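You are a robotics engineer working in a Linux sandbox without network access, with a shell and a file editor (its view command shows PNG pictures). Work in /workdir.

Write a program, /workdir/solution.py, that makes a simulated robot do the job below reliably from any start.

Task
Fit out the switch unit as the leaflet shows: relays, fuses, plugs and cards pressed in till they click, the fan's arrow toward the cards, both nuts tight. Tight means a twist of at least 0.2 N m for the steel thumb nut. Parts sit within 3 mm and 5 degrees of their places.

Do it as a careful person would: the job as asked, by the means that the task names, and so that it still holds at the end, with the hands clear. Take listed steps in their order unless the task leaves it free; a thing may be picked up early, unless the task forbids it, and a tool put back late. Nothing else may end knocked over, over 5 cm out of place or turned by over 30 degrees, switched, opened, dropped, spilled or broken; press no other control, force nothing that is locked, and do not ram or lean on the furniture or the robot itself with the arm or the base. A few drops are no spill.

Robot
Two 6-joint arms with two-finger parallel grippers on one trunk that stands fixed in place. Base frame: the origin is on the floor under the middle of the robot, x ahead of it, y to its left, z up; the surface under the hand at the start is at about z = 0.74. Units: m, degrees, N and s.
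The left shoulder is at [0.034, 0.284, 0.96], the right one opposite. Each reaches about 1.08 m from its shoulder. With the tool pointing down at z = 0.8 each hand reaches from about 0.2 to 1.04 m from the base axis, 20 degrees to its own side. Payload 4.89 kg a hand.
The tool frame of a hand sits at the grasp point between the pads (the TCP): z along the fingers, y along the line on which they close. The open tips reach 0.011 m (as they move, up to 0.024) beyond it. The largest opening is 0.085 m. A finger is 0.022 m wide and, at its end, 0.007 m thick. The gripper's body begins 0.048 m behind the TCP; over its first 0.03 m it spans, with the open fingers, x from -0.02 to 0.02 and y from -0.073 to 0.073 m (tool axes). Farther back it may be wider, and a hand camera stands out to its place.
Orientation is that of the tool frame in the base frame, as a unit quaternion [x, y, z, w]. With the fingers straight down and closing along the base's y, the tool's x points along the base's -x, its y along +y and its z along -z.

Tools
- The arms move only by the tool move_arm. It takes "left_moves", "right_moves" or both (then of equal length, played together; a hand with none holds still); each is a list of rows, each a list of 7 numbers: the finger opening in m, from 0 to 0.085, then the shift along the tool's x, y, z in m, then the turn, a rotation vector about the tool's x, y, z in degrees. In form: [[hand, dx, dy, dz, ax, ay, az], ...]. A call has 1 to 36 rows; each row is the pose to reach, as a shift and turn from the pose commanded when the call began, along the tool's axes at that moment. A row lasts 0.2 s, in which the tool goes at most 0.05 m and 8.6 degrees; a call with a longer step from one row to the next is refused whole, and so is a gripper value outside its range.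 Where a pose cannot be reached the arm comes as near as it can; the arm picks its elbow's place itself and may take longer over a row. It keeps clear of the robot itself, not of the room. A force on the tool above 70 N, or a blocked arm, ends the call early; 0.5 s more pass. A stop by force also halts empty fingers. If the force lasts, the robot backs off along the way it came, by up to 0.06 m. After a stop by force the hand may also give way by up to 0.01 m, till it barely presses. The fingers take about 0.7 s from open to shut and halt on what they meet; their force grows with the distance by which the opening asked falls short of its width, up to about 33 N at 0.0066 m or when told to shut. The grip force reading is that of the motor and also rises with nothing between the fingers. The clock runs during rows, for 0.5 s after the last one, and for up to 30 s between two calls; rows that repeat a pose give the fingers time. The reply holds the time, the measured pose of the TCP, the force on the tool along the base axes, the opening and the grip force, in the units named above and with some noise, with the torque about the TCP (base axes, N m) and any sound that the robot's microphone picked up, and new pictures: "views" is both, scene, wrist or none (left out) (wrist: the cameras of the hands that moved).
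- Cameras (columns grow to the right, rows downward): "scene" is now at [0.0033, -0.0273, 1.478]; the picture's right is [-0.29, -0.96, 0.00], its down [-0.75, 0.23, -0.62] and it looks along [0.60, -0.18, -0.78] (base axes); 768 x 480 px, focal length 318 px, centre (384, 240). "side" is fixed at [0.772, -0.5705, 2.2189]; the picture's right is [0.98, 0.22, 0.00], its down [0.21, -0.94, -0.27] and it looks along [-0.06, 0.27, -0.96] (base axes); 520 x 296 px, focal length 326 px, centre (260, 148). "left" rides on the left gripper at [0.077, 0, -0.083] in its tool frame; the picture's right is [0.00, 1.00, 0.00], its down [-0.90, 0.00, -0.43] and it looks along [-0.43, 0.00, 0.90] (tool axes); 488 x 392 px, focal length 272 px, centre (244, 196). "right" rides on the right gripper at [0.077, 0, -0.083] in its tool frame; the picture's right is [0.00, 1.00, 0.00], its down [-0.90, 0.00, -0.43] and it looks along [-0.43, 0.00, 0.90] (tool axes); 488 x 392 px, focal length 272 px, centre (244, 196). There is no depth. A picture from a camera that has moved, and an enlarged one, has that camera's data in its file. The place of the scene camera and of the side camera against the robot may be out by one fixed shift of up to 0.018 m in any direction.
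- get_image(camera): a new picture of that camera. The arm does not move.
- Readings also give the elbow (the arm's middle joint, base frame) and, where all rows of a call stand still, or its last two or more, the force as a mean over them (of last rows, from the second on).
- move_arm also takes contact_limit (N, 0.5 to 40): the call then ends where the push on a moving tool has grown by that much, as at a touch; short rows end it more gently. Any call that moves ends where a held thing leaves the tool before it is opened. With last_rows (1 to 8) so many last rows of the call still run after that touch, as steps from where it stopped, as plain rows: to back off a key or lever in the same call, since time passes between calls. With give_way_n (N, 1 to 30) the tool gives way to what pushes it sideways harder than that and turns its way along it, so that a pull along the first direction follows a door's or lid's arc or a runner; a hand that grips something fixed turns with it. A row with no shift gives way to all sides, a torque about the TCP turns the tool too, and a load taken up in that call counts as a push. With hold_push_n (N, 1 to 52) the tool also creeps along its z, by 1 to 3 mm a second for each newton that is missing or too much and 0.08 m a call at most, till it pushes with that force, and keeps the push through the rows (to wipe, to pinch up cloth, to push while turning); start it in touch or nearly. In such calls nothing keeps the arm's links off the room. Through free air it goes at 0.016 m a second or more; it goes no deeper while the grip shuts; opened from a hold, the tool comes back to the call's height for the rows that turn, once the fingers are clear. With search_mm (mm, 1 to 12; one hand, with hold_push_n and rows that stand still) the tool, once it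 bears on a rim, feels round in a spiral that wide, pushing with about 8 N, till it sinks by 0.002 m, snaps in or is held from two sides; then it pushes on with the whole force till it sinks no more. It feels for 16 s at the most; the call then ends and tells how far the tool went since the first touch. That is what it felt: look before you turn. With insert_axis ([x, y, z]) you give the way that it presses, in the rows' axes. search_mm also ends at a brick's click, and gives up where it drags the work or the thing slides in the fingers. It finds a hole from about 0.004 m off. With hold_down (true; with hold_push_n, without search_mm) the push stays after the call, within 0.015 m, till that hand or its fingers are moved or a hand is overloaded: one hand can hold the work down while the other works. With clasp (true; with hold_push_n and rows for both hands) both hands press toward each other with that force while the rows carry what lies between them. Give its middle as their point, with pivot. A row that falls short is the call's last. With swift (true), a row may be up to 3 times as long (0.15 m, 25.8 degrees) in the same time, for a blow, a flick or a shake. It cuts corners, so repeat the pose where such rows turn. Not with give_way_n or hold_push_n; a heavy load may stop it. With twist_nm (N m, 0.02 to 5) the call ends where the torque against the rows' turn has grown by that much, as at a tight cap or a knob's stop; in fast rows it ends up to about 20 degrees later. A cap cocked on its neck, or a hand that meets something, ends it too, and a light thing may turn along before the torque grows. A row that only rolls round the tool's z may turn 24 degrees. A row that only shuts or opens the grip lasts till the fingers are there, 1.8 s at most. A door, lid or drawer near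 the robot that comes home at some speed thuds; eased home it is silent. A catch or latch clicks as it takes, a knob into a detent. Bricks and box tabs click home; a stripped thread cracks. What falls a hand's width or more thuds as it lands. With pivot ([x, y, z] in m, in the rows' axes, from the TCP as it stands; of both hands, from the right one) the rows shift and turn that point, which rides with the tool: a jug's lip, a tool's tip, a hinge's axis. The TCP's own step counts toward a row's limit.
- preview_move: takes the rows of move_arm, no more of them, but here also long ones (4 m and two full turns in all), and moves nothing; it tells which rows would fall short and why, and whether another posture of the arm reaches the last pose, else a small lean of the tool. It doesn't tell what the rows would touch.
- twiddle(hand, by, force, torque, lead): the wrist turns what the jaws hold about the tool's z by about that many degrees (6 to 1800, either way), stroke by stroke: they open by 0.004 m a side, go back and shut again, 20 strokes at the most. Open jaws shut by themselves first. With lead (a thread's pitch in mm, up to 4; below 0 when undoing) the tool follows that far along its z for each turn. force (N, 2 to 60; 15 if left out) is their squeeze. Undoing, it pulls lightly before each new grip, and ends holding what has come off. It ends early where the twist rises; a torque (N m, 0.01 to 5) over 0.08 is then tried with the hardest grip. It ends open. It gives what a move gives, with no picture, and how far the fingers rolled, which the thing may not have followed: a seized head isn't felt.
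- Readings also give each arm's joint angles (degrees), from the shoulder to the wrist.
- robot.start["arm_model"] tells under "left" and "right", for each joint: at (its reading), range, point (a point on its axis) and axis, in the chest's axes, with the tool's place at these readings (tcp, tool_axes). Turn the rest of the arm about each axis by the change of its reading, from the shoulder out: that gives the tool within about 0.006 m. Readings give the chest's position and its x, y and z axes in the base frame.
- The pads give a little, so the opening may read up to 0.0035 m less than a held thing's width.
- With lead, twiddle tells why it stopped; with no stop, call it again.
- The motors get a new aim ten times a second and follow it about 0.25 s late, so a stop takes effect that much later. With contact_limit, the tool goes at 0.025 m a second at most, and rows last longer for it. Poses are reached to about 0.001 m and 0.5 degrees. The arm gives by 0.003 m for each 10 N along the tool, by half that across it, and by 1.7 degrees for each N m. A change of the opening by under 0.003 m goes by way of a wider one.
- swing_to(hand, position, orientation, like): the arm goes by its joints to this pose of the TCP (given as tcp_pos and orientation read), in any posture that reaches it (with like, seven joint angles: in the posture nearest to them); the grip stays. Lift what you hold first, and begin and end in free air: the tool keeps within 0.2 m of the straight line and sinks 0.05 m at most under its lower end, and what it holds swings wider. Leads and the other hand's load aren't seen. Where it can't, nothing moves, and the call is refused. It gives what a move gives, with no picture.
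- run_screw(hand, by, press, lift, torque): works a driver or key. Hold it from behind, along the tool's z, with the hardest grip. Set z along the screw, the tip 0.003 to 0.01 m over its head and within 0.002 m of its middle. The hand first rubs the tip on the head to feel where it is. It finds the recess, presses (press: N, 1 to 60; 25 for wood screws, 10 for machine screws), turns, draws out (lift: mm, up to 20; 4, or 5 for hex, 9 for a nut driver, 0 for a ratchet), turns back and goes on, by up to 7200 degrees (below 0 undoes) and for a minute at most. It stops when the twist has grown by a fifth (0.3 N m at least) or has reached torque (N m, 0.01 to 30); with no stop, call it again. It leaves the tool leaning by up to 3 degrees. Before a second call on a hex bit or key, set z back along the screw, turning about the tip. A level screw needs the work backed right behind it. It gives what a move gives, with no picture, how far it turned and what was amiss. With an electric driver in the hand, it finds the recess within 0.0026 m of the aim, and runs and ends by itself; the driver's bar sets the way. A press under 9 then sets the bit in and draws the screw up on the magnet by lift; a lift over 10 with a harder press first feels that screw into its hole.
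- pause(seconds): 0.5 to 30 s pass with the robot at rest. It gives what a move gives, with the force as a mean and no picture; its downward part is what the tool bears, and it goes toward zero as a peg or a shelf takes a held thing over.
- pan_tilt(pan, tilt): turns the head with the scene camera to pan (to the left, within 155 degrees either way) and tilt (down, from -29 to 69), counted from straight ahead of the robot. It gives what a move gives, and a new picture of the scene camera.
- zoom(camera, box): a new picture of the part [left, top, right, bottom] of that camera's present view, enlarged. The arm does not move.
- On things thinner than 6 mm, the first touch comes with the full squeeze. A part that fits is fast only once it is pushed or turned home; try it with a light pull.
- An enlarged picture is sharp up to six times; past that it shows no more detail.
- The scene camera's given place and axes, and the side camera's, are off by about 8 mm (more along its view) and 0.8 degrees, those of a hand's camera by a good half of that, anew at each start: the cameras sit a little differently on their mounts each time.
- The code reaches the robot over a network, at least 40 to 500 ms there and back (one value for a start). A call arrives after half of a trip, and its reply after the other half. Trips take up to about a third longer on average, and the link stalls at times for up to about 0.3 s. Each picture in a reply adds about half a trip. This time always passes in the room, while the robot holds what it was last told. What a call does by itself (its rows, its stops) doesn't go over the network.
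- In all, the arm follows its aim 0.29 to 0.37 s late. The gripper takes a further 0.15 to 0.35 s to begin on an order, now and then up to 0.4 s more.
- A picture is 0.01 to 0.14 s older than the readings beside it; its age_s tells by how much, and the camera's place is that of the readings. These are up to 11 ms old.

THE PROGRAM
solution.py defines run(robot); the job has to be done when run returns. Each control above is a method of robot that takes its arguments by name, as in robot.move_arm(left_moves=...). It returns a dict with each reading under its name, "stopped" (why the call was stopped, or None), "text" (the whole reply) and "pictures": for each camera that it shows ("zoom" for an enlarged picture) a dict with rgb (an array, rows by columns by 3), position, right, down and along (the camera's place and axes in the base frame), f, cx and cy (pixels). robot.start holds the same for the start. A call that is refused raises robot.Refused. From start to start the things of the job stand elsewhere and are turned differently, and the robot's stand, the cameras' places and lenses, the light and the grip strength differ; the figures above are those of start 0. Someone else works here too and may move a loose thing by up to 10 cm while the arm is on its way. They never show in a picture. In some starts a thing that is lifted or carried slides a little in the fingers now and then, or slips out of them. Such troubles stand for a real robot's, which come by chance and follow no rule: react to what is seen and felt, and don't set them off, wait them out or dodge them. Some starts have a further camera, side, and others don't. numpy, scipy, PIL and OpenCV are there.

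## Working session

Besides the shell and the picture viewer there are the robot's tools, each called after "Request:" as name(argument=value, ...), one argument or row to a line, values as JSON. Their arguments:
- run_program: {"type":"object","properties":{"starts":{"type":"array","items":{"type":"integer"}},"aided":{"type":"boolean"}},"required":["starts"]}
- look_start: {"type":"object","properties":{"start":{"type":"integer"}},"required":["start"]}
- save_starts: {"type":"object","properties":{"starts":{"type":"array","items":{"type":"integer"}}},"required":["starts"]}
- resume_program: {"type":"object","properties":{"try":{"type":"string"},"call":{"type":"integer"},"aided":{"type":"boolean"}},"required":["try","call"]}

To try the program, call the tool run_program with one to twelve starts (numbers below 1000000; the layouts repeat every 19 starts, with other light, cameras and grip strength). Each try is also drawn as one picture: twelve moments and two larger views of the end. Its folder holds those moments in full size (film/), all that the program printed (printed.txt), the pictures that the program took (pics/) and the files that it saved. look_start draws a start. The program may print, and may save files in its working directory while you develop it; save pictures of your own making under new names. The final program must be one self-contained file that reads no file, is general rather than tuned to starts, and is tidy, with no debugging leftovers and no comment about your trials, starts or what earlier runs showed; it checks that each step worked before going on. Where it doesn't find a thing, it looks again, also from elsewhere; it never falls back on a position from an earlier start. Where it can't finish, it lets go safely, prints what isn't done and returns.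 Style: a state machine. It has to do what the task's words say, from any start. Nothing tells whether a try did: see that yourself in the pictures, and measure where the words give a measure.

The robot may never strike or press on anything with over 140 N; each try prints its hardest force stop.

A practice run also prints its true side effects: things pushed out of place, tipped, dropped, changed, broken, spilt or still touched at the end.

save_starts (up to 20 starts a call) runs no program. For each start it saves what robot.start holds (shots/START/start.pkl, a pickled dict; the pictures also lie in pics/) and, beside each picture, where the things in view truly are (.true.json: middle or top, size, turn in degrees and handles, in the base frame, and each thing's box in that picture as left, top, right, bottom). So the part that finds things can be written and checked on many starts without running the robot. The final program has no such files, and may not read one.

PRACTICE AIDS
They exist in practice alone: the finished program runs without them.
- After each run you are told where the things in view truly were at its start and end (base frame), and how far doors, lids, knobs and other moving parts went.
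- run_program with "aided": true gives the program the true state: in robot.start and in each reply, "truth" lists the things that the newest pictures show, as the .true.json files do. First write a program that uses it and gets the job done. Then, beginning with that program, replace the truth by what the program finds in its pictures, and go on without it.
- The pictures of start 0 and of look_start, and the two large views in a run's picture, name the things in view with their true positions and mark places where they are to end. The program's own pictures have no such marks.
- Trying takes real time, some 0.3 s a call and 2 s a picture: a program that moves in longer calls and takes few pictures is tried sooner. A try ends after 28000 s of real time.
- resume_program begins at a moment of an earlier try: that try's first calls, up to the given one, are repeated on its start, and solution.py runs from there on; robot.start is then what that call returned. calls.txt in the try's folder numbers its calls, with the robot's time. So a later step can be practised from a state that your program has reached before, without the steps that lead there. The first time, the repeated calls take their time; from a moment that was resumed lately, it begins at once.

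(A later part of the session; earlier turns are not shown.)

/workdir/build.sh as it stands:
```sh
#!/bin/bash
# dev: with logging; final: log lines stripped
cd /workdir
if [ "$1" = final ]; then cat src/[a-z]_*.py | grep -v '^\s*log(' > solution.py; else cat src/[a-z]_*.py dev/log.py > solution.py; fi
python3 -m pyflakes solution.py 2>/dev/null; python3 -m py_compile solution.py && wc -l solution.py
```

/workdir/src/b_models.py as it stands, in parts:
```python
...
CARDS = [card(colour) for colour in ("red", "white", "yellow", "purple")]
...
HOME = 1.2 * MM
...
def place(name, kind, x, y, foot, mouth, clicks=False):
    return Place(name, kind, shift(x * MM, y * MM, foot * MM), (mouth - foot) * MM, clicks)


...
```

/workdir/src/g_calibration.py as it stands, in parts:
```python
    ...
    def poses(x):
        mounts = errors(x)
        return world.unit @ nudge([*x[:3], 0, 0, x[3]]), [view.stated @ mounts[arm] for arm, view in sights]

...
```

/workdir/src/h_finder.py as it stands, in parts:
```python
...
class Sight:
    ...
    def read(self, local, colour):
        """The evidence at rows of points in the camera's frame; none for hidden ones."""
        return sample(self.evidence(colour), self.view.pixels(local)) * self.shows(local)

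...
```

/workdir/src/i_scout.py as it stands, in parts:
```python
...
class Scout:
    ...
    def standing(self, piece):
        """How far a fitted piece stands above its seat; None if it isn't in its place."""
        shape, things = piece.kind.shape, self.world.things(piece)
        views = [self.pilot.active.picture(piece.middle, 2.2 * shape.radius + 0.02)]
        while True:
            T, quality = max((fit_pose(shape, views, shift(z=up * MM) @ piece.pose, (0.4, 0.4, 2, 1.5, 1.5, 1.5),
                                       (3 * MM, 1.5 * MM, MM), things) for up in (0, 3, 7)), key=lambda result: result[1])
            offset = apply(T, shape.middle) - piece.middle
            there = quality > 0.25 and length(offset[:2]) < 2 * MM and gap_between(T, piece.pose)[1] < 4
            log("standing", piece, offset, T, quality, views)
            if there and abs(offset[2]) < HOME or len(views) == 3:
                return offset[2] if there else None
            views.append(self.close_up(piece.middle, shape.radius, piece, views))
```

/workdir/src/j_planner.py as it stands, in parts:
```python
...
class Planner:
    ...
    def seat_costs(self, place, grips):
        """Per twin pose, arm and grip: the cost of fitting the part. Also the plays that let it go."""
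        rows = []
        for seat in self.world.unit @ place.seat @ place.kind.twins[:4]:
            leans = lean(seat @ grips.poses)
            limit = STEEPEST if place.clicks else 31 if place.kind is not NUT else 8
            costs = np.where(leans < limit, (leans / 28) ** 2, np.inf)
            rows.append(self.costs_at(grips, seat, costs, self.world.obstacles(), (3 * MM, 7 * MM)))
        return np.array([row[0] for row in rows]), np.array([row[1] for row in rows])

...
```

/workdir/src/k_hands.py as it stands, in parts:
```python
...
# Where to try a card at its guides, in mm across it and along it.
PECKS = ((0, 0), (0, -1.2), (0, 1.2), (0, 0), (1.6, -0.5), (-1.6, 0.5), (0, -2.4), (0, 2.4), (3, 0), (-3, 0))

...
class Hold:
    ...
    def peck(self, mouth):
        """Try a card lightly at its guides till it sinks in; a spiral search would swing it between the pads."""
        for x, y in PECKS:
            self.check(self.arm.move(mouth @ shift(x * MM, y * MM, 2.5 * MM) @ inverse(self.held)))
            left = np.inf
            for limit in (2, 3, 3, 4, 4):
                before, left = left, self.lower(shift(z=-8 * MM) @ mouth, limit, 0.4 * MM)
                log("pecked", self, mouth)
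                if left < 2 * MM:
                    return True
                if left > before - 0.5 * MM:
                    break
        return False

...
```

```bash
cd /workdir; for s in 0 4 8; do echo == $s; cut -c1-150 runs/015_start$s/log.txt | grep -v "found\|seen\|hover"; done
```

```text
== 0
[0] card grip 0
[22] SURVEY None None t=38.4 cpu=11 mem=146
[55] unit [ 704.9 -150.9 769.4] -90.05 missing []
[55] INSPECT card in slot 1 red card t=81.6 cpu=46 mem=320
[59]   plan red card 0.5 right lean 0 w 12+9 skew 0 
[65]   gripped w 12.0 F[0.6, -0.8, -0.3] held-plan [-1.3 0.0 0.2]
[67]   measure q0.61 [ 0.4 -0.3 0.3][ 0.6 0.8 -0.2] now E[1.0 0.3 0.8] tilt 1/1 yaw -110/-111
[69]   measure SLID (same q0.43) q0.55 [0.8 0.5 4.6][-0.5 1.8 0.0] now E[-0.4 0.2 1.3] tilt 2/1 yaw -90/-90
[73]   lined up [-0.4 -0.4 60.7][ 0.4 -0.1 -0.1] F[0.3, 0.0, 0.1] w 12.0 t=136.4
[75]   pecked [-0.4 -0.0 -1.9][-0.1 0.0 -0.1] F[-0.2, 0.0, 1.4] w 12.0 t=140.5
[76]   pecked [ 0.5 -1.3 -8.7][-0.1 0.3 0.0] F[-0.3, 1.1, -0.6] w 12.0 t=144.4
[77]   lowered [ 0.1 -0.2 5.2][ 0.0 0.0 -0.1] F[0.6, 0.2, -1.9] w 12.0 t=148.5
[78]   lowered [ 0.0 -0.3 5.2][-0.1 -0.1 -0.1] F[-0.3, -0.3, 0.8] w 12.0 t=149.7
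[79]   ! move_arm heard: snap
[79]   pressed [ 0.0 -0.3 0.2][-0.2 0.1 -0.1] F[-1.6, 0.0, 21.5] w 12.0 t=153.1
[82]   standing n1 [ 0.1 0.1 -0.4] a0.8 q0.70 E[ 0.2 0.0 -1.8] tilt 0/0 yaw -90/-90
[82] INSPECT card in slot 2 white card t=156.7 cpu=47 mem=320
[86]   plan white card 0.3 right lean 0 w 12+16 skew 0 
[91]   gripped w 12.3 F[0.3, 0.1, 0.2] held-plan [ 1.1 0.0 -0.2]
[93]   measure q0.76 [-0.2 0.4 -0.1][-0.6 0.4 0.1] now E[0.5 0.3 0.6] tilt 1/1 yaw -111/-111
[95]   measure q0.69 [0.0 0.0 0.0][-0.0 0.1 -0.1] now E[ 0.7 -0.3 1.0] tilt 0/1 yaw -90/-90
[99]   lined up [-0.9 1.0 60.4][ 0.1 0.3 -0.3] F[0.1, 0.4, -0.9] w 12.3 t=180.6
[101]   pecked [ 0.2 -0.2 -1.5][-0.3 -0.2 0.3] F[-1.1, 0.7, -0.4] w 12.3 t=184.7
[102]   pecked [ 0.7 0.1 -1.2][-0.3 -0.4 0.1] F[-0.1, -0.3, 0.2] w 12.3 t=186.5
[104]   pecked [-0.8 -1.3 -8.0][0.1 0.3 0.1] F[0.7, 1.5, -0.6] w 12.3 t=193.9
[105]   lowered [-0.3 -0.4 5.4][0.4 0.4 0.1] F[0.4, 0.4, -0.8] w 12.3 t=197.8
[106]   lowered [-0.5 -0.4 5.3][0.4 0.8 0.1] F[-0.8, 0.6, -0.4] w 12.3 t=199.1
[107]   ! move_arm heard: snap
[107]   pressed [-0.4 -0.4 0.5][0.1 0.4 0.1] F[-0.7, 0.2, 20.1] w 12.3 t=202.4
[110]   standing n1 [ 0.2 0.1 -0.2] a0.2 q0.66 E[ 0.1 0.0 -1.8] tilt 0/0 yaw -90/-90
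[110] INSPECT card in slot 3 yellow card t=205.8 cpu=49 mem=320
[114]   plan yellow card 0.6 right lean 0 w 12+9 skew 0 
[120]   gripped w 12.1 F[0.6, -0.6, -0.2] held-plan [0.2 0.0 1.2]
[122]   measure q0.74 [0.1 0.6 0.1][-0.7 0.9 0.1] now E?
[124]   measure q0.71 [-0.0 -0.0 0.0][ 0.1 -0.0 -0.1] now E?
[128]   lined up [ 0.5 0.4 60.9][ 0.1 -0.3 0.2] F[-0.7, 0.4, -0.2] w 12.1 t=229.6
[130]   pecked [ 0.3 -0.3 -2.6][ 0.0 -0.3 0.2] F[-0.1, 0.0, -1.4] w 12.1 t=234.8
[131]   pecked [-0.7 -0.6 -6.9][ 0.0 -0.1 -0.2] F[-1.0, -1.8, -0.8] w 12.1 t=238.3
[132]   lowered [-0.6 -0.7 5.7][ 0.1 0.1 -0.2] F[0.4, -0.1, -2.3] w 12.1 t=242.4
[133]   lowered [-0.7 -0.6 5.4][ 0.1 0.1 -0.2] F[-0.4, 0.0, 0.3] w 12.1 t=243.7
[134]   ! move_arm heard: snap
[134]   pressed [-0.7 -0.5 0.5][-0.1 -0.0 0.0] F[-2.2, -4.4, 19.8] w 12.1 t=246.9
[137]   standing n1 [ 0.1 0.3 -0.0] a0.6 q0.74 E?
[137] INSPECT card in slot 4 purple card t=250.6 cpu=51 mem=320
[141]   plan purple card 0.3 right lean 0 w 12+16 skew 0 
[147]   gripped w 12.0 F[0.3, 0.0, 0.1] held-plan [-1.2 0.0 0.8]
[149]   measure SLID (same q0.52) q0.75 [1.5 0.3 8.0][-0.4 2.8 0.1] now E?
[151]   measure SLID (same q0.58) q0.72 [ 0.3 -0.2 5.2][ 0.3 1.0 -0.0] now E?
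[155]   lined up [ 0.3 0.7 61.2][0.2 0.4 0.0] F[0.3, 0.3, -0.7] w 12.0 t=275.0
[157]   pecked [-0.1 1.0 -8.7][-0.3 -0.0 0.0] F[0.8, 0.1, -0.3] w 12.0 t=282.4
[158]   lowered [0.1 1.0 3.2][-0.2 -0.0 0.0] F[1.2, 0.5, -1.4] w 12.0 t=286.6
[159]   lowered [0.2 1.0 3.2][-0.2 -0.1 0.0] F[0.7, -0.2, 0.9] w 12.0 t=287.9
[160]   ! move_arm heard: snap
[160]   pressed [-0.3 1.2 -1.5][ 0.0 -0.1 0.0] F[-3.1, -1.2, 15.5] w 12.0 t=291.0
[163]   standing n1 [ 0.0 0.2 -0.9] a0.8 q0.72 E?
[163] FINISH card in slot 4 purple card t=294.4 cpu=52 mem=320
[164] END t=298.5 cpu=52 mem=320
== 4
[0] card grip 1
[22] SURVEY None None t=41.4 cpu=11 mem=145
[62] unit [755.1 -0.5 769.4] -89.98 missing []
[62] INSPECT card in slot 1 red card t=97.3 cpu=46 mem=362
[66]   plan red card 2.6 right lean 15 w 42+16 skew 0 
[72]   gripped w 41.7 F[1.0, 0.7, -0.2] held-plan [-0.7 -0.0 -1.9]
[74]   measure q0.55 [-0.3 0.4 0.9][-0.2 -1.2 0.2] now E[0.7 0.1 1.4] tilt 1/1 yaw -90/-90
[76]   measure q0.56 [-0.3 0.1 0.4][-0.1 -0.0 0.1] now E[-0.3 0.1 1.8] tilt 0/1 yaw -90/-90
[80]   lined up [ 0.1 0.3 61.2][ 0.0 -0.2 0.3] F[0.0, -0.4, -0.2] w 41.7 t=156.3
[82]   pecked [ 0.4 -1.0 -1.7][-0.4 0.1 -0.1] F[0.6, 1.0, 0.0] w 41.7 t=161.9
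[83]   pecked [ 0.8 -1.0 -1.4][-0.2 0.6 0.1] F[0.2, 0.8, 0.9] w 41.7 t=163.5
[85]   pecked [ 0.6 -0.6 -1.6][ 0.1 -0.3 -0.2] F[-0.1, 0.6, 0.6] w 41.7 t=168.2
[86]   pecked [ 0.9 -0.6 -1.4][ 0.1 -0.0 -0.4] F[0.0, 0.3, 0.3] w 41.7 t=169.8
[88]   pecked [-0.2 1.2 -0.7][-0.1 -0.6 0.2] F[-0.3, 0.4, 1.1] w 41.7 t=173.8
[89]   pecked [ 0.2 0.6 -1.6][ 0.0 -0.5 0.2] F[-0.1, 0.7, 0.7] w 41.7 t=176.4
[90]   pecked [-0.0 0.5 -1.7][ 0.0 -0.5 0.2] F[-0.6, 0.1, 0.3] w 41.7 t=177.9
[92]   pecked [ 0.2 0.1 -2.2][-0.0 -0.0 -0.3] F[-1.1, -0.1, 0.0] w 41.7 t=183.2
[93]   pecked [ 0.4 0.1 -2.0][-0.3 -0.1 -0.3] F[0.1, 0.5, -0.1] w 41.7 t=184.6
[95]   pecked [ 0.4 -0.5 -1.5][0.2 0.1 0.1] F[-0.2, 0.5, 0.3] w 41.7 t=188.9
[96]   pecked [ 0.2 -0.0 -1.8][0.2 0.1 0.1] F[0.1, 0.6, 0.1] w 41.7 t=190.9
[98]   pecked [-0.9 0.8 -1.3][ 0.2 -0.0 0.3] F[-0.6, 0.6, 0.2] w 41.7 t=195.2
[99]   pecked [-0.9 0.9 -1.3][ 0.1 -0.1 0.1] F[-0.1, -0.2, 0.6] w 41.7 t=196.6
[101]   pecked [ 0.2 -1.1 -1.7][ 0.3 -0.1 0.3] F[-0.1, -0.4, 0.3] w 41.7 t=201.2
[102]   pecked [-0.1 -1.3 -1.8][0.1 0.2 0.1] F[1.7, 0.9, -0.1] w 41.7 t=202.9
[104]   pecked [-0.1 0.9 -0.7][-0.4 -0.2 -0.2] F[0.2, 0.0, -0.8] w 41.7 t=207.2
[105]   pecked [ 0.0 0.2 -1.6][-0.4 -0.2 -0.1] F[-1.1, 1.2, 0.1] w 41.7 t=209.8
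[106]   pecked [ 0.1 0.3 -1.6][-0.4 -0.2 -0.1] F[-0.8, -0.2, -0.7] w 41.7 t=211.0
[108]   pecked [3.5 0.5 0.2][ 0.1 -0.3 -0.2] F[0.4, -0.3, -0.7] w 41.7 t=214.6
[109]   pecked [3.3 0.3 0.2][-0.0 -0.2 -0.2] F[-0.3, 0.0, 0.8] w 41.7 t=216.4
[111]   pecked [-3.5 0.3 0.4][0.1 0.2 0.3] F[-0.9, 0.7, 0.3] w 41.7 t=220.4
[112]   pecked [-4.0 0.4 0.4][0.1 0.4 0.3] F[-0.1, 0.6, 0.5] w 41.7 t=222.2
[115]   measure q0.57 [-0.2 -0.0 0.2][ 0.1 -0.1 0.1] now E[-0.0 0.2 1.4] tilt 0/0 yaw -90/-90
[119]   lined up [-0.7 0.2 61.0][ 0.2 -0.1 0.2] F[-0.3, 0.1, 0.0] w 41.7 t=230.0
[121]   pecked [ 1.0 0.9 -1.1][ 0.2 -0.1 -0.3] F[-0.6, 1.0, 0.8] w 41.7 t=234.5
[122]   pecked [ 0.6 0.9 -1.3][ 0.1 0.4 -0.5] F[0.6, 0.9, 0.6] w 41.7 t=236.2
[124]   pecked [ 0.6 -1.3 -1.6][-0.1 -0.5 -0.0] F[-0.2, 2.2, 0.4] w 41.7 t=241.3
[125]   pecked [-0.2 -1.2 -2.2][-0.1 -0.5 -0.0] F[-0.1, 0.9, 1.2] w 41.7 t=243.3
[126]   pecked [-0.2 -0.9 -2.4][-0.2 -0.2 -0.0] F[0.8, 1.1, 0.6] w 41.7 t=245.4
[128]   pecked [ 0.2 0.8 -1.4][-0.3 -0.3 0.0] F[-0.2, 0.5, 0.2] w 41.7 t=249.8
[129]   pecked [ 0.3 0.2 -2.0][-0.3 -0.3 0.0] F[-0.8, 1.0, -0.3] w 41.7 t=251.9
[130]   pecked [-0.1 0.1 -2.3][-0.1 -0.3 -0.0] F[0.3, 0.3, -0.3] w 41.7 t=254.1
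[132]   pecked [ 0.1 0.7 -1.9][0.2 0.3 0.4] F[-0.6, 1.0, -0.3] w 41.7 t=258.6
[133]   pecked [ 0.0 0.2 -2.0][0.1 0.5 0.2] F[-0.6, 0.6, 0.0] w 41.7 t=260.8
[135]   pecked [ 0.6 0.5 -1.7][-0.0 -0.4 0.2] F[1.3, 1.0, 0.3] w 41.7 t=265.4
[136]   pecked [ 0.3 -0.2 -2.1][-0.1 -0.3 0.1] F[0.6, 1.6, 0.4] w 41.7 t=267.7
[138]   pecked [-0.7 0.3 -2.2][ 0.3 -0.4 0.1] F[-0.8, 0.5, 0.0] w 41.7 t=272.6
[139]   pecked [-0.3 0.5 -2.3][ 0.2 -0.1 0.3] F[-1.0, 0.1, 0.5] w 41.7 t=274.0
[141]   pecked [-0.2 -1.0 -2.0][ 0.3 -0.1 -0.2] F[1.0, 0.6, 0.7] w 41.7 t=278.4
[142]   pecked [-0.2 -1.1 -1.8][ 0.4 -0.0 -0.3] F[0.3, -0.7, -0.1] w 41.7 t=280.4
[144]   pecked [ 0.1 0.6 -1.4][-0.4 0.0 0.3] F[-0.7, -0.3, 0.6] w 41.7 t=284.9
[145]   pecked [ 0.1 0.6 -1.1][-0.6 0.0 0.3] F[-1.3, 0.1, 0.5] w 41.7 t=286.6
[147]   pecked [3.1 0.6 0.1][ 0.3 -0.1 -0.2] F[-0.4, 0.6, 0.7] w 41.7 t=290.1
[148]   pecked [3.1 1.0 0.1][ 0.3 -0.0 -0.1] F[0.0, 0.6, 0.7] w 41.7 t=292.0
[150]   pecked [-3.9 0.6 0.1][-0.1 -0.1 -0.1] F[-0.3, -0.1, 0.0] w 41.7 t=296.1
[151]   pecked [-3.3 0.6 0.1][ 0.0 0.0 -0.1] F[0.4, 0.1, 0.5] w 41.7 t=297.7
[154]   measure q0.58 [-0.2 -0.1 0.1][ 0.1 -0.2 0.1] now E[-0.2 0.4 1.9] tilt 0/0 yaw -90/-90
[158]   lined up [-1.0 -0.4 61.9][ 0.0 0.3 -0.2] F[-0.2, 0.4, -0.8] w 41.7 t=305.2
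[160]   pecked [-0.6 0.0 -2.8][-0.1 0.0 0.2] F[-0.3, 1.3, -1.0] w 41.7 t=310.3
[161]   pecked [-0.7 0.1 -6.4][-0.2 0.3 0.2] F[-0.5, 1.4, 0.2] w 41.7 t=313.3
[162]   lowered [-0.6 -0.3 9.2][-0.5 0.0 0.0] F[-2.4, -0.1, -3.1] w 41.7 t=317.1
[163]   lowered [-0.8 0.1 5.7][-0.0 0.3 0.1] F[-1.4, 0.9, 0.0] w 41.7 t=318.7
[164]   lowered [-0.7 0.2 5.0][0.0 0.2 0.1] F[-1.1, -0.2, 0.8] w 41.7 t=320.1
[165]   ! move_arm heard: snap
[165]   pressed [-0.6 -0.0 -0.6][0.0 0.3 0.1] F[-3.9, 0.4, 14.7] w 41.7 t=323.5
[168]   standing n1 [ 0.1 0.5 -0.7] a0.2 q0.60 E[ 0.2 0.5 -0.8] tilt 0/0 yaw -90/-89
[168] INSPECT card in slot 2 white card t=327.4 cpu=49 mem=362
[172]   plan white card 1.8 right lean 15 w 42+16 skew 0 
[178]   gripped w 42.1 F[0.5, -0.4, -0.2] held-plan [-0.2 0.0 0.6]
[180]   measure q0.59 [-0.9 0.2 0.6][-0.0 -1.0 -0.0] now E[0.3 0.1 0.9] tilt 1/1 yaw -90/-90
[182]   measure q0.63 [-0.3 0.1 0.3][ 0.0 -0.2 0.1] now E[0.1 0.3 1.0] tilt 0/0 yaw -90/-90
[186]   lined up [ 0.3 1.2 60.8][ 0.2 -0.3 -0.2] F[0.0, 0.0, -0.8] w 42.1 t=353.6
[188]   pecked [-0.1 -0.7 -8.8][-0.3 -0.3 -0.3] F[0.8, 0.4, -1.0] w 42.1 t=360.3
[189]   lowered [-0.5 0.1 5.6][-0.2 0.0 -0.2] F[-0.4, -0.1, -0.4] w 42.1 t=364.4
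[190]   lowered [-0.6 0.2 5.4][-0.2 -0.0 -0.2] F[-1.0, -0.3, -0.3] w 42.1 t=365.5
[191]   ! move_arm heard: snap
[191]   pressed [-0.6 -0.0 -0.2][-0.0 0.1 -0.3] F[-3.6, -2.1, 18.3] w 42.1 t=368.9
[194]   standing n1 [ 0.1 0.5 -0.5] a0.4 q0.62 E[ 0.2 0.5 -0.8] tilt 0/0 yaw -90/-90
[194] INSPECT card in slot 3 yellow card t=372.6 cpu=51 mem=362
[198]   plan yellow card 1.3 right lean 15 w 42+16 skew 0 
[204]   gripped w 41.9 F[0.2, 0.8, 2.4] held-plan [-1.0 0.0 -0.3]
[206]   measure q0.55 [-1.0 0.1 0.5][ 0.0 -1.2 0.1] now E?
[208]   measure q0.58 [-0.2 0.1 0.3][0.0 0.0 0.1] now E?
[212]   lined up [-0.5 -0.3 61.9][ 0.4 0.0 -0.2] F[1.0, -0.5, -0.8] w 41.9 t=398.0
[214]   pecked [-0.8 0.2 -6.5][-0.0 0.2 -0.0] F[-0.4, -1.3, -1.2] w 41.9 t=404.5
[215]   lowered [-0.8 0.3 5.8][0.1 0.4 0.2] F[-1.2, 0.7, 0.0] w 41.9 t=408.8
[216]   lowered [-0.8 0.0 5.5][-0.0 0.5 0.2] F[0.7, 2.0, 0.0] w 41.9 t=410.0
[217]   ! move_arm heard: snap
[217]   pressed [-0.7 -0.2 -0.3][-0.0 0.2 0.2] F[-3.4, -1.4, 17.2] w 41.9 t=413.3
[220]   standing n1 [ 0.2 0.6 -0.9] a0.4 q0.64 E?
[220] INSPECT card in slot 4 purple card t=416.9 cpu=53 mem=362
[224]   plan purple card 1.2 right lean 15 w 42+16 skew 0 
[230]   gripped w 42.2 F[0.3, 0.2, 0.7] held-plan [ 1.2 0.0 -0.0]
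[232]   measure q0.52 [-1.5 0.4 0.5][-0.2 -1.5 0.2] now E?
[234]   measure q0.58 [-0.2 0.1 0.4][-0.0 0.2 0.1] now E?
[238]   lined up [-0.9 0.6 60.3][ 0.1 0.4 -0.2] F[0.0, -0.3, -1.1] w 42.2 t=441.5
[240]   pecked [-0.2 0.1 -2.1][-0.5 -0.1 0.2] F[-0.2, -0.4, 0.0] w 42.2 t=446.3
[241]   pecked [-0.4 0.1 -4.6][-0.5 0.0 0.1] F[-0.5, 0.9, -0.5] w 42.2 t=449.9
[242]   pecked [-0.4 -0.8 -7.9][-0.1 -0.1 0.0] F[-0.6, 2.6, 0.3] w 42.2 t=452.4
[243]   lowered [-0.3 0.2 5.2][ 0.1 0.0 -0.0] F[-0.5, 0.8, -1.8] w 42.2 t=456.6
[244]   lowered [-0.4 0.3 5.2][ 0.0 -0.1 0.0] F[-1.6, 0.9, 0.0] w 42.2 t=457.9
[245]   ! move_arm heard: snap
[245]   pressed [-0.4 0.0 -0.0][-0.0 0.2 0.0] F[-4.7, 0.3, 19.6] w 42.2 t=461.3
[248]   standing n1 [-0.2 0.6 -0.8] a0.4 q0.64 E?
[248] FINISH card in slot 4 purple card t=465.0 cpu=54 mem=362
[249] END t=469.8 cpu=54 mem=362
== 8
[0] card grip 1
[22] SURVEY None None t=40.4 cpu=11 mem=146
[59] unit [705.1 -51.0 771.1] -89.95 missing []
[59] INSPECT card in slot 1 red card t=95.1 cpu=45 mem=354
[63]   plan red card 1.0 right lean 1 w 42+16 skew 0 
[69]   gripped w 41.8 F[1.0, -0.2, 0.2] held-plan [-0.2 -0.0 0.5]
[71]   measure q0.59 [-0.1 0.0 0.0][-0.2 -0.1 -0.1] now E[-0.1 -0.0 0.6] tilt 1/1 yaw -69/-69
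[73]   measure q0.59 [-0.1 0.0 -0.1][-0.1 -0.2 -0.1] now E[ 0.1 -0.3 0.2] tilt 0/1 yaw -90/-90
[74]   lined up [-0.1 0.1 60.8][-0.2 0.1 -0.1] F[-0.1, -0.1, -0.1] w 41.8 t=147.0
[76]   pecked [-0.6 0.4 -2.6][-0.1 0.0 0.4] F[-0.5, -1.2, -0.2] w 41.8 t=152.8
[77]   pecked [-0.4 0.3 -2.8][-0.1 0.0 0.4] F[-0.2, 0.3, 0.9] w 41.8 t=154.7
[79]   pecked [-0.1 -1.3 -2.2][ 0.1 0.0 -0.1] F[1.1, 0.4, -0.1] w 41.8 t=159.4
[80]   pecked [ 0.2 -0.7 -7.1][ 0.2 -0.1 -0.1] F[1.9, -0.5, 0.6] w 41.8 t=163.1
[81]   lowered [ 0.3 -0.4 3.9][ 0.2 -0.1 -0.1] F[1.3, -0.4, -0.5] w 41.8 t=167.2
[82]   lowered [ 0.2 -0.4 3.9][ 0.2 -0.1 -0.1] F[0.9, -0.5, 0.9] w 41.8 t=168.4
[83]   ! move_arm heard: snap
[83]   pressed [ 0.1 -0.1 -0.5][ 0.3 -0.2 -0.1] F[0.2, -2.2, 17.1] w 41.8 t=171.6
[86]   standing n1 [-0.2 0.0 -1.2] a0.5 q0.64 E[ 0.1 0.1 -0.1] tilt 0/0 yaw -90/-90
[86] INSPECT card in slot 2 white card t=175.4 cpu=46 mem=354
[90]   plan white card 0.8 right lean 0 w 42+16 skew 0 
[96]   gripped w 41.7 F[0.3, -0.8, 2.5] held-plan [0.1 0.0 1.2]
[98]   measure q0.61 [ 0.1 -0.2 0.6][-0.3 0.4 -0.0] now E[0.5 0.4 0.3] tilt 1/1 yaw -69/-69
[100]   measure q0.50 [-0.0 -0.0 0.2][-0.0 0.1 -0.1] now E[ 0.2 -0.1 -0.3] tilt 0/0 yaw -90/-90
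[104]   lined up [-0.2 0.6 60.3][-0.0 0.1 -0.4] F[1.0, -0.3, -0.9] w 41.7 t=202.1
[106]   pecked [-0.1 -0.5 -7.6][-0.0 0.1 0.1] F[0.4, 0.2, 0.3] w 41.7 t=209.1
[107]   lowered [-0.1 0.4 5.5][0.4 0.0 0.2] F[-0.4, -0.2, -0.9] w 41.7 t=213.2
[108]   lowered [0.1 0.2 4.6][0.4 0.0 0.2] F[-0.5, -0.2, -0.5] w 41.7 t=214.4
[109]   ! move_arm heard: snap
[109]   pressed [ 0.0 0.3 -0.3][0.4 0.0 0.1] F[-3.2, -1.3, 16.7] w 41.7 t=217.7
[112]   standing n1 [ 0.1 0.2 -0.9] a1.0 q0.56 E[ 0.1 0.1 -0.1] tilt 0/0 yaw -90/-90
[112] INSPECT card in slot 3 yellow card t=221.2 cpu=48 mem=354
[116]   plan yellow card 0.8 right lean 0 w 42+16 skew 0 
[122]   gripped w 42.0 F[0.7, -0.5, 0.0] held-plan [1.5 0.0 0.1]
[124]   measure q0.57 [ 0.5 -0.3 0.6][-0.1 0.9 0.2] now E?
[126]   measure q0.56 [-0.1 0.0 0.2][-0.1 -0.0 -0.0] now E?
[130]   lined up [-0.2 -0.9 61.5][-0.3 -0.3 -0.1] F[0.1, -0.9, -1.6] w 42.0 t=246.7
[132]   pecked [-0.3 0.3 -7.1][ 0.4 0.2 -0.1] F[0.5, 0.4, -1.1] w 42.0 t=253.7
[133]   lowered [0.1 0.2 4.6][ 0.3 -0.1 -0.0] F[0.2, -0.3, -1.8] w 42.0 t=257.7
[134]   lowered [-0.1 0.2 4.6][ 0.3 0.1 -0.0] F[-1.1, -0.1, -0.1] w 42.0 t=259.1
[135]   ! move_arm heard: snap
[135]   pressed [-0.5 0.0 -0.4][ 0.2 -0.1 -0.0] F[-3.2, -3.6, 20.3] w 42.0 t=262.4
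[138]   standing n1 [ 0.1 0.2 -1.4] a0.7 q0.63 E?
[140]   standing n2 [-0.1 -0.0 -1.0] a0.4 q0.66 E?
[140] INSPECT card in slot 4 purple card t=267.5 cpu=50 mem=354
[144]   plan purple card 0.7 right lean 0 w 42+16 skew 0 
[150]   gripped w 42.2 F[0.7, -0.3, 0.6] held-plan [0.1 0.0 0.5]
[152]   measure q0.59 [ 0.3 -0.5 0.6][-0.1 0.5 0.0] now E?
[154]   measure q0.50 [-0.1 -0.0 0.2][ 0.0 0.1 -0.0] now E?
[158]   lined up [-0.4 1.1 60.9][ 0.1 0.1 -0.2] F[-0.3, -0.1, 0.1] w 42.2 t=292.4
[160]   pecked [ 0.8 -1.6 -2.0][-0.2 -0.2 -0.1] F[-0.1, 1.7, 0.2] w 42.2 t=297.2
[161]   pecked [ 0.5 -1.3 -2.1][-0.1 -0.0 -0.1] F[0.6, 1.1, 1.0] w 42.2 t=298.9
[163]   pecked [ 0.5 -1.3 -2.1][-0.2 -0.2 -0.1] F[-0.4, 1.0, 0.0] w 42.2 t=303.9
[164]   pecked [ 0.4 -0.7 -5.6][ 0.0 -0.3 -0.2] F[0.9, 0.3, -0.3] w 42.2 t=307.0
[165]   pecked [ 0.4 -0.7 -6.8][ 0.0 -0.1 -0.2] F[0.8, 0.9, -0.6] w 42.2 t=309.1
[166]   lowered [ 0.5 -0.9 4.5][-0.1 -0.3 0.0] F[1.2, 1.1, -2.0] w 42.2 t=313.3
[167]   lowered [ 0.6 -0.8 4.4][ 0.1 -0.2 0.1] F[-0.3, 0.3, 0.4] w 42.2 t=314.7
[168]   ! move_arm heard: snap
[168]   pressed [ 0.3 -0.7 -0.4][ 0.2 -0.1 0.1] F[-1.5, -1.0, 16.3] w 42.2 t=318.0
[171]   standing n1 [-0.4 0.2 -1.6] a1.5 q0.53 E?
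[173]   standing n2 [-0.8 -0.3 -1.1] a0.3 q0.59 E?
[173] FINISH card in slot 4 purple card t=323.3 cpu=52 mem=354
[174] END t=327.6 cpu=52 mem=354
```

```bash
cd /workdir; python3 - <<'EOF'
p='src/k_hands.py'; s=open(p).read()
s=s.replace("(0, 0), (1.6, -0.5), (-1.6, 0.5), (0, -2.4), (0, 2.4), (3, 0), (-3, 0))","(0, 0), (0, -2.4), (0, 2.4), (2.2, 0), (-2.2, 0))")
s=s.replace('''        for x, y in PECKS:
''','''        endwise = abs(self.held[1, 1]) > 0.7
        for x, y in PECKS:
''').replace("for limit in (2, 3, 3, 4, 4):","for limit in (4, 10, 10, 10) if endwise else (2, 4, 5, 5):")
open(p,'w').write(s)
p='src/j_planner.py'; s=open(p).read()
s=s.replace('''            costs = np.where(leans < limit, (leans / 28) ** 2, np.inf)
''','''            swings = np.abs(grips.poses[:, 0, 1]) * (place.kind in CARDS)
            costs = np.where(leans < limit, (leans / 28) ** 2 + 3 * swings, np.inf)
''')
open(p,'w').write(s)
p='src/i_scout.py'; s=open(p).read()
s=s.replace("if there and abs(offset[2]) < HOME or","if there and -2 * HOME < offset[2] < HOME or")
open(p,'w').write(s)
EOF
./build.sh
```

```text
2319 solution.py
```

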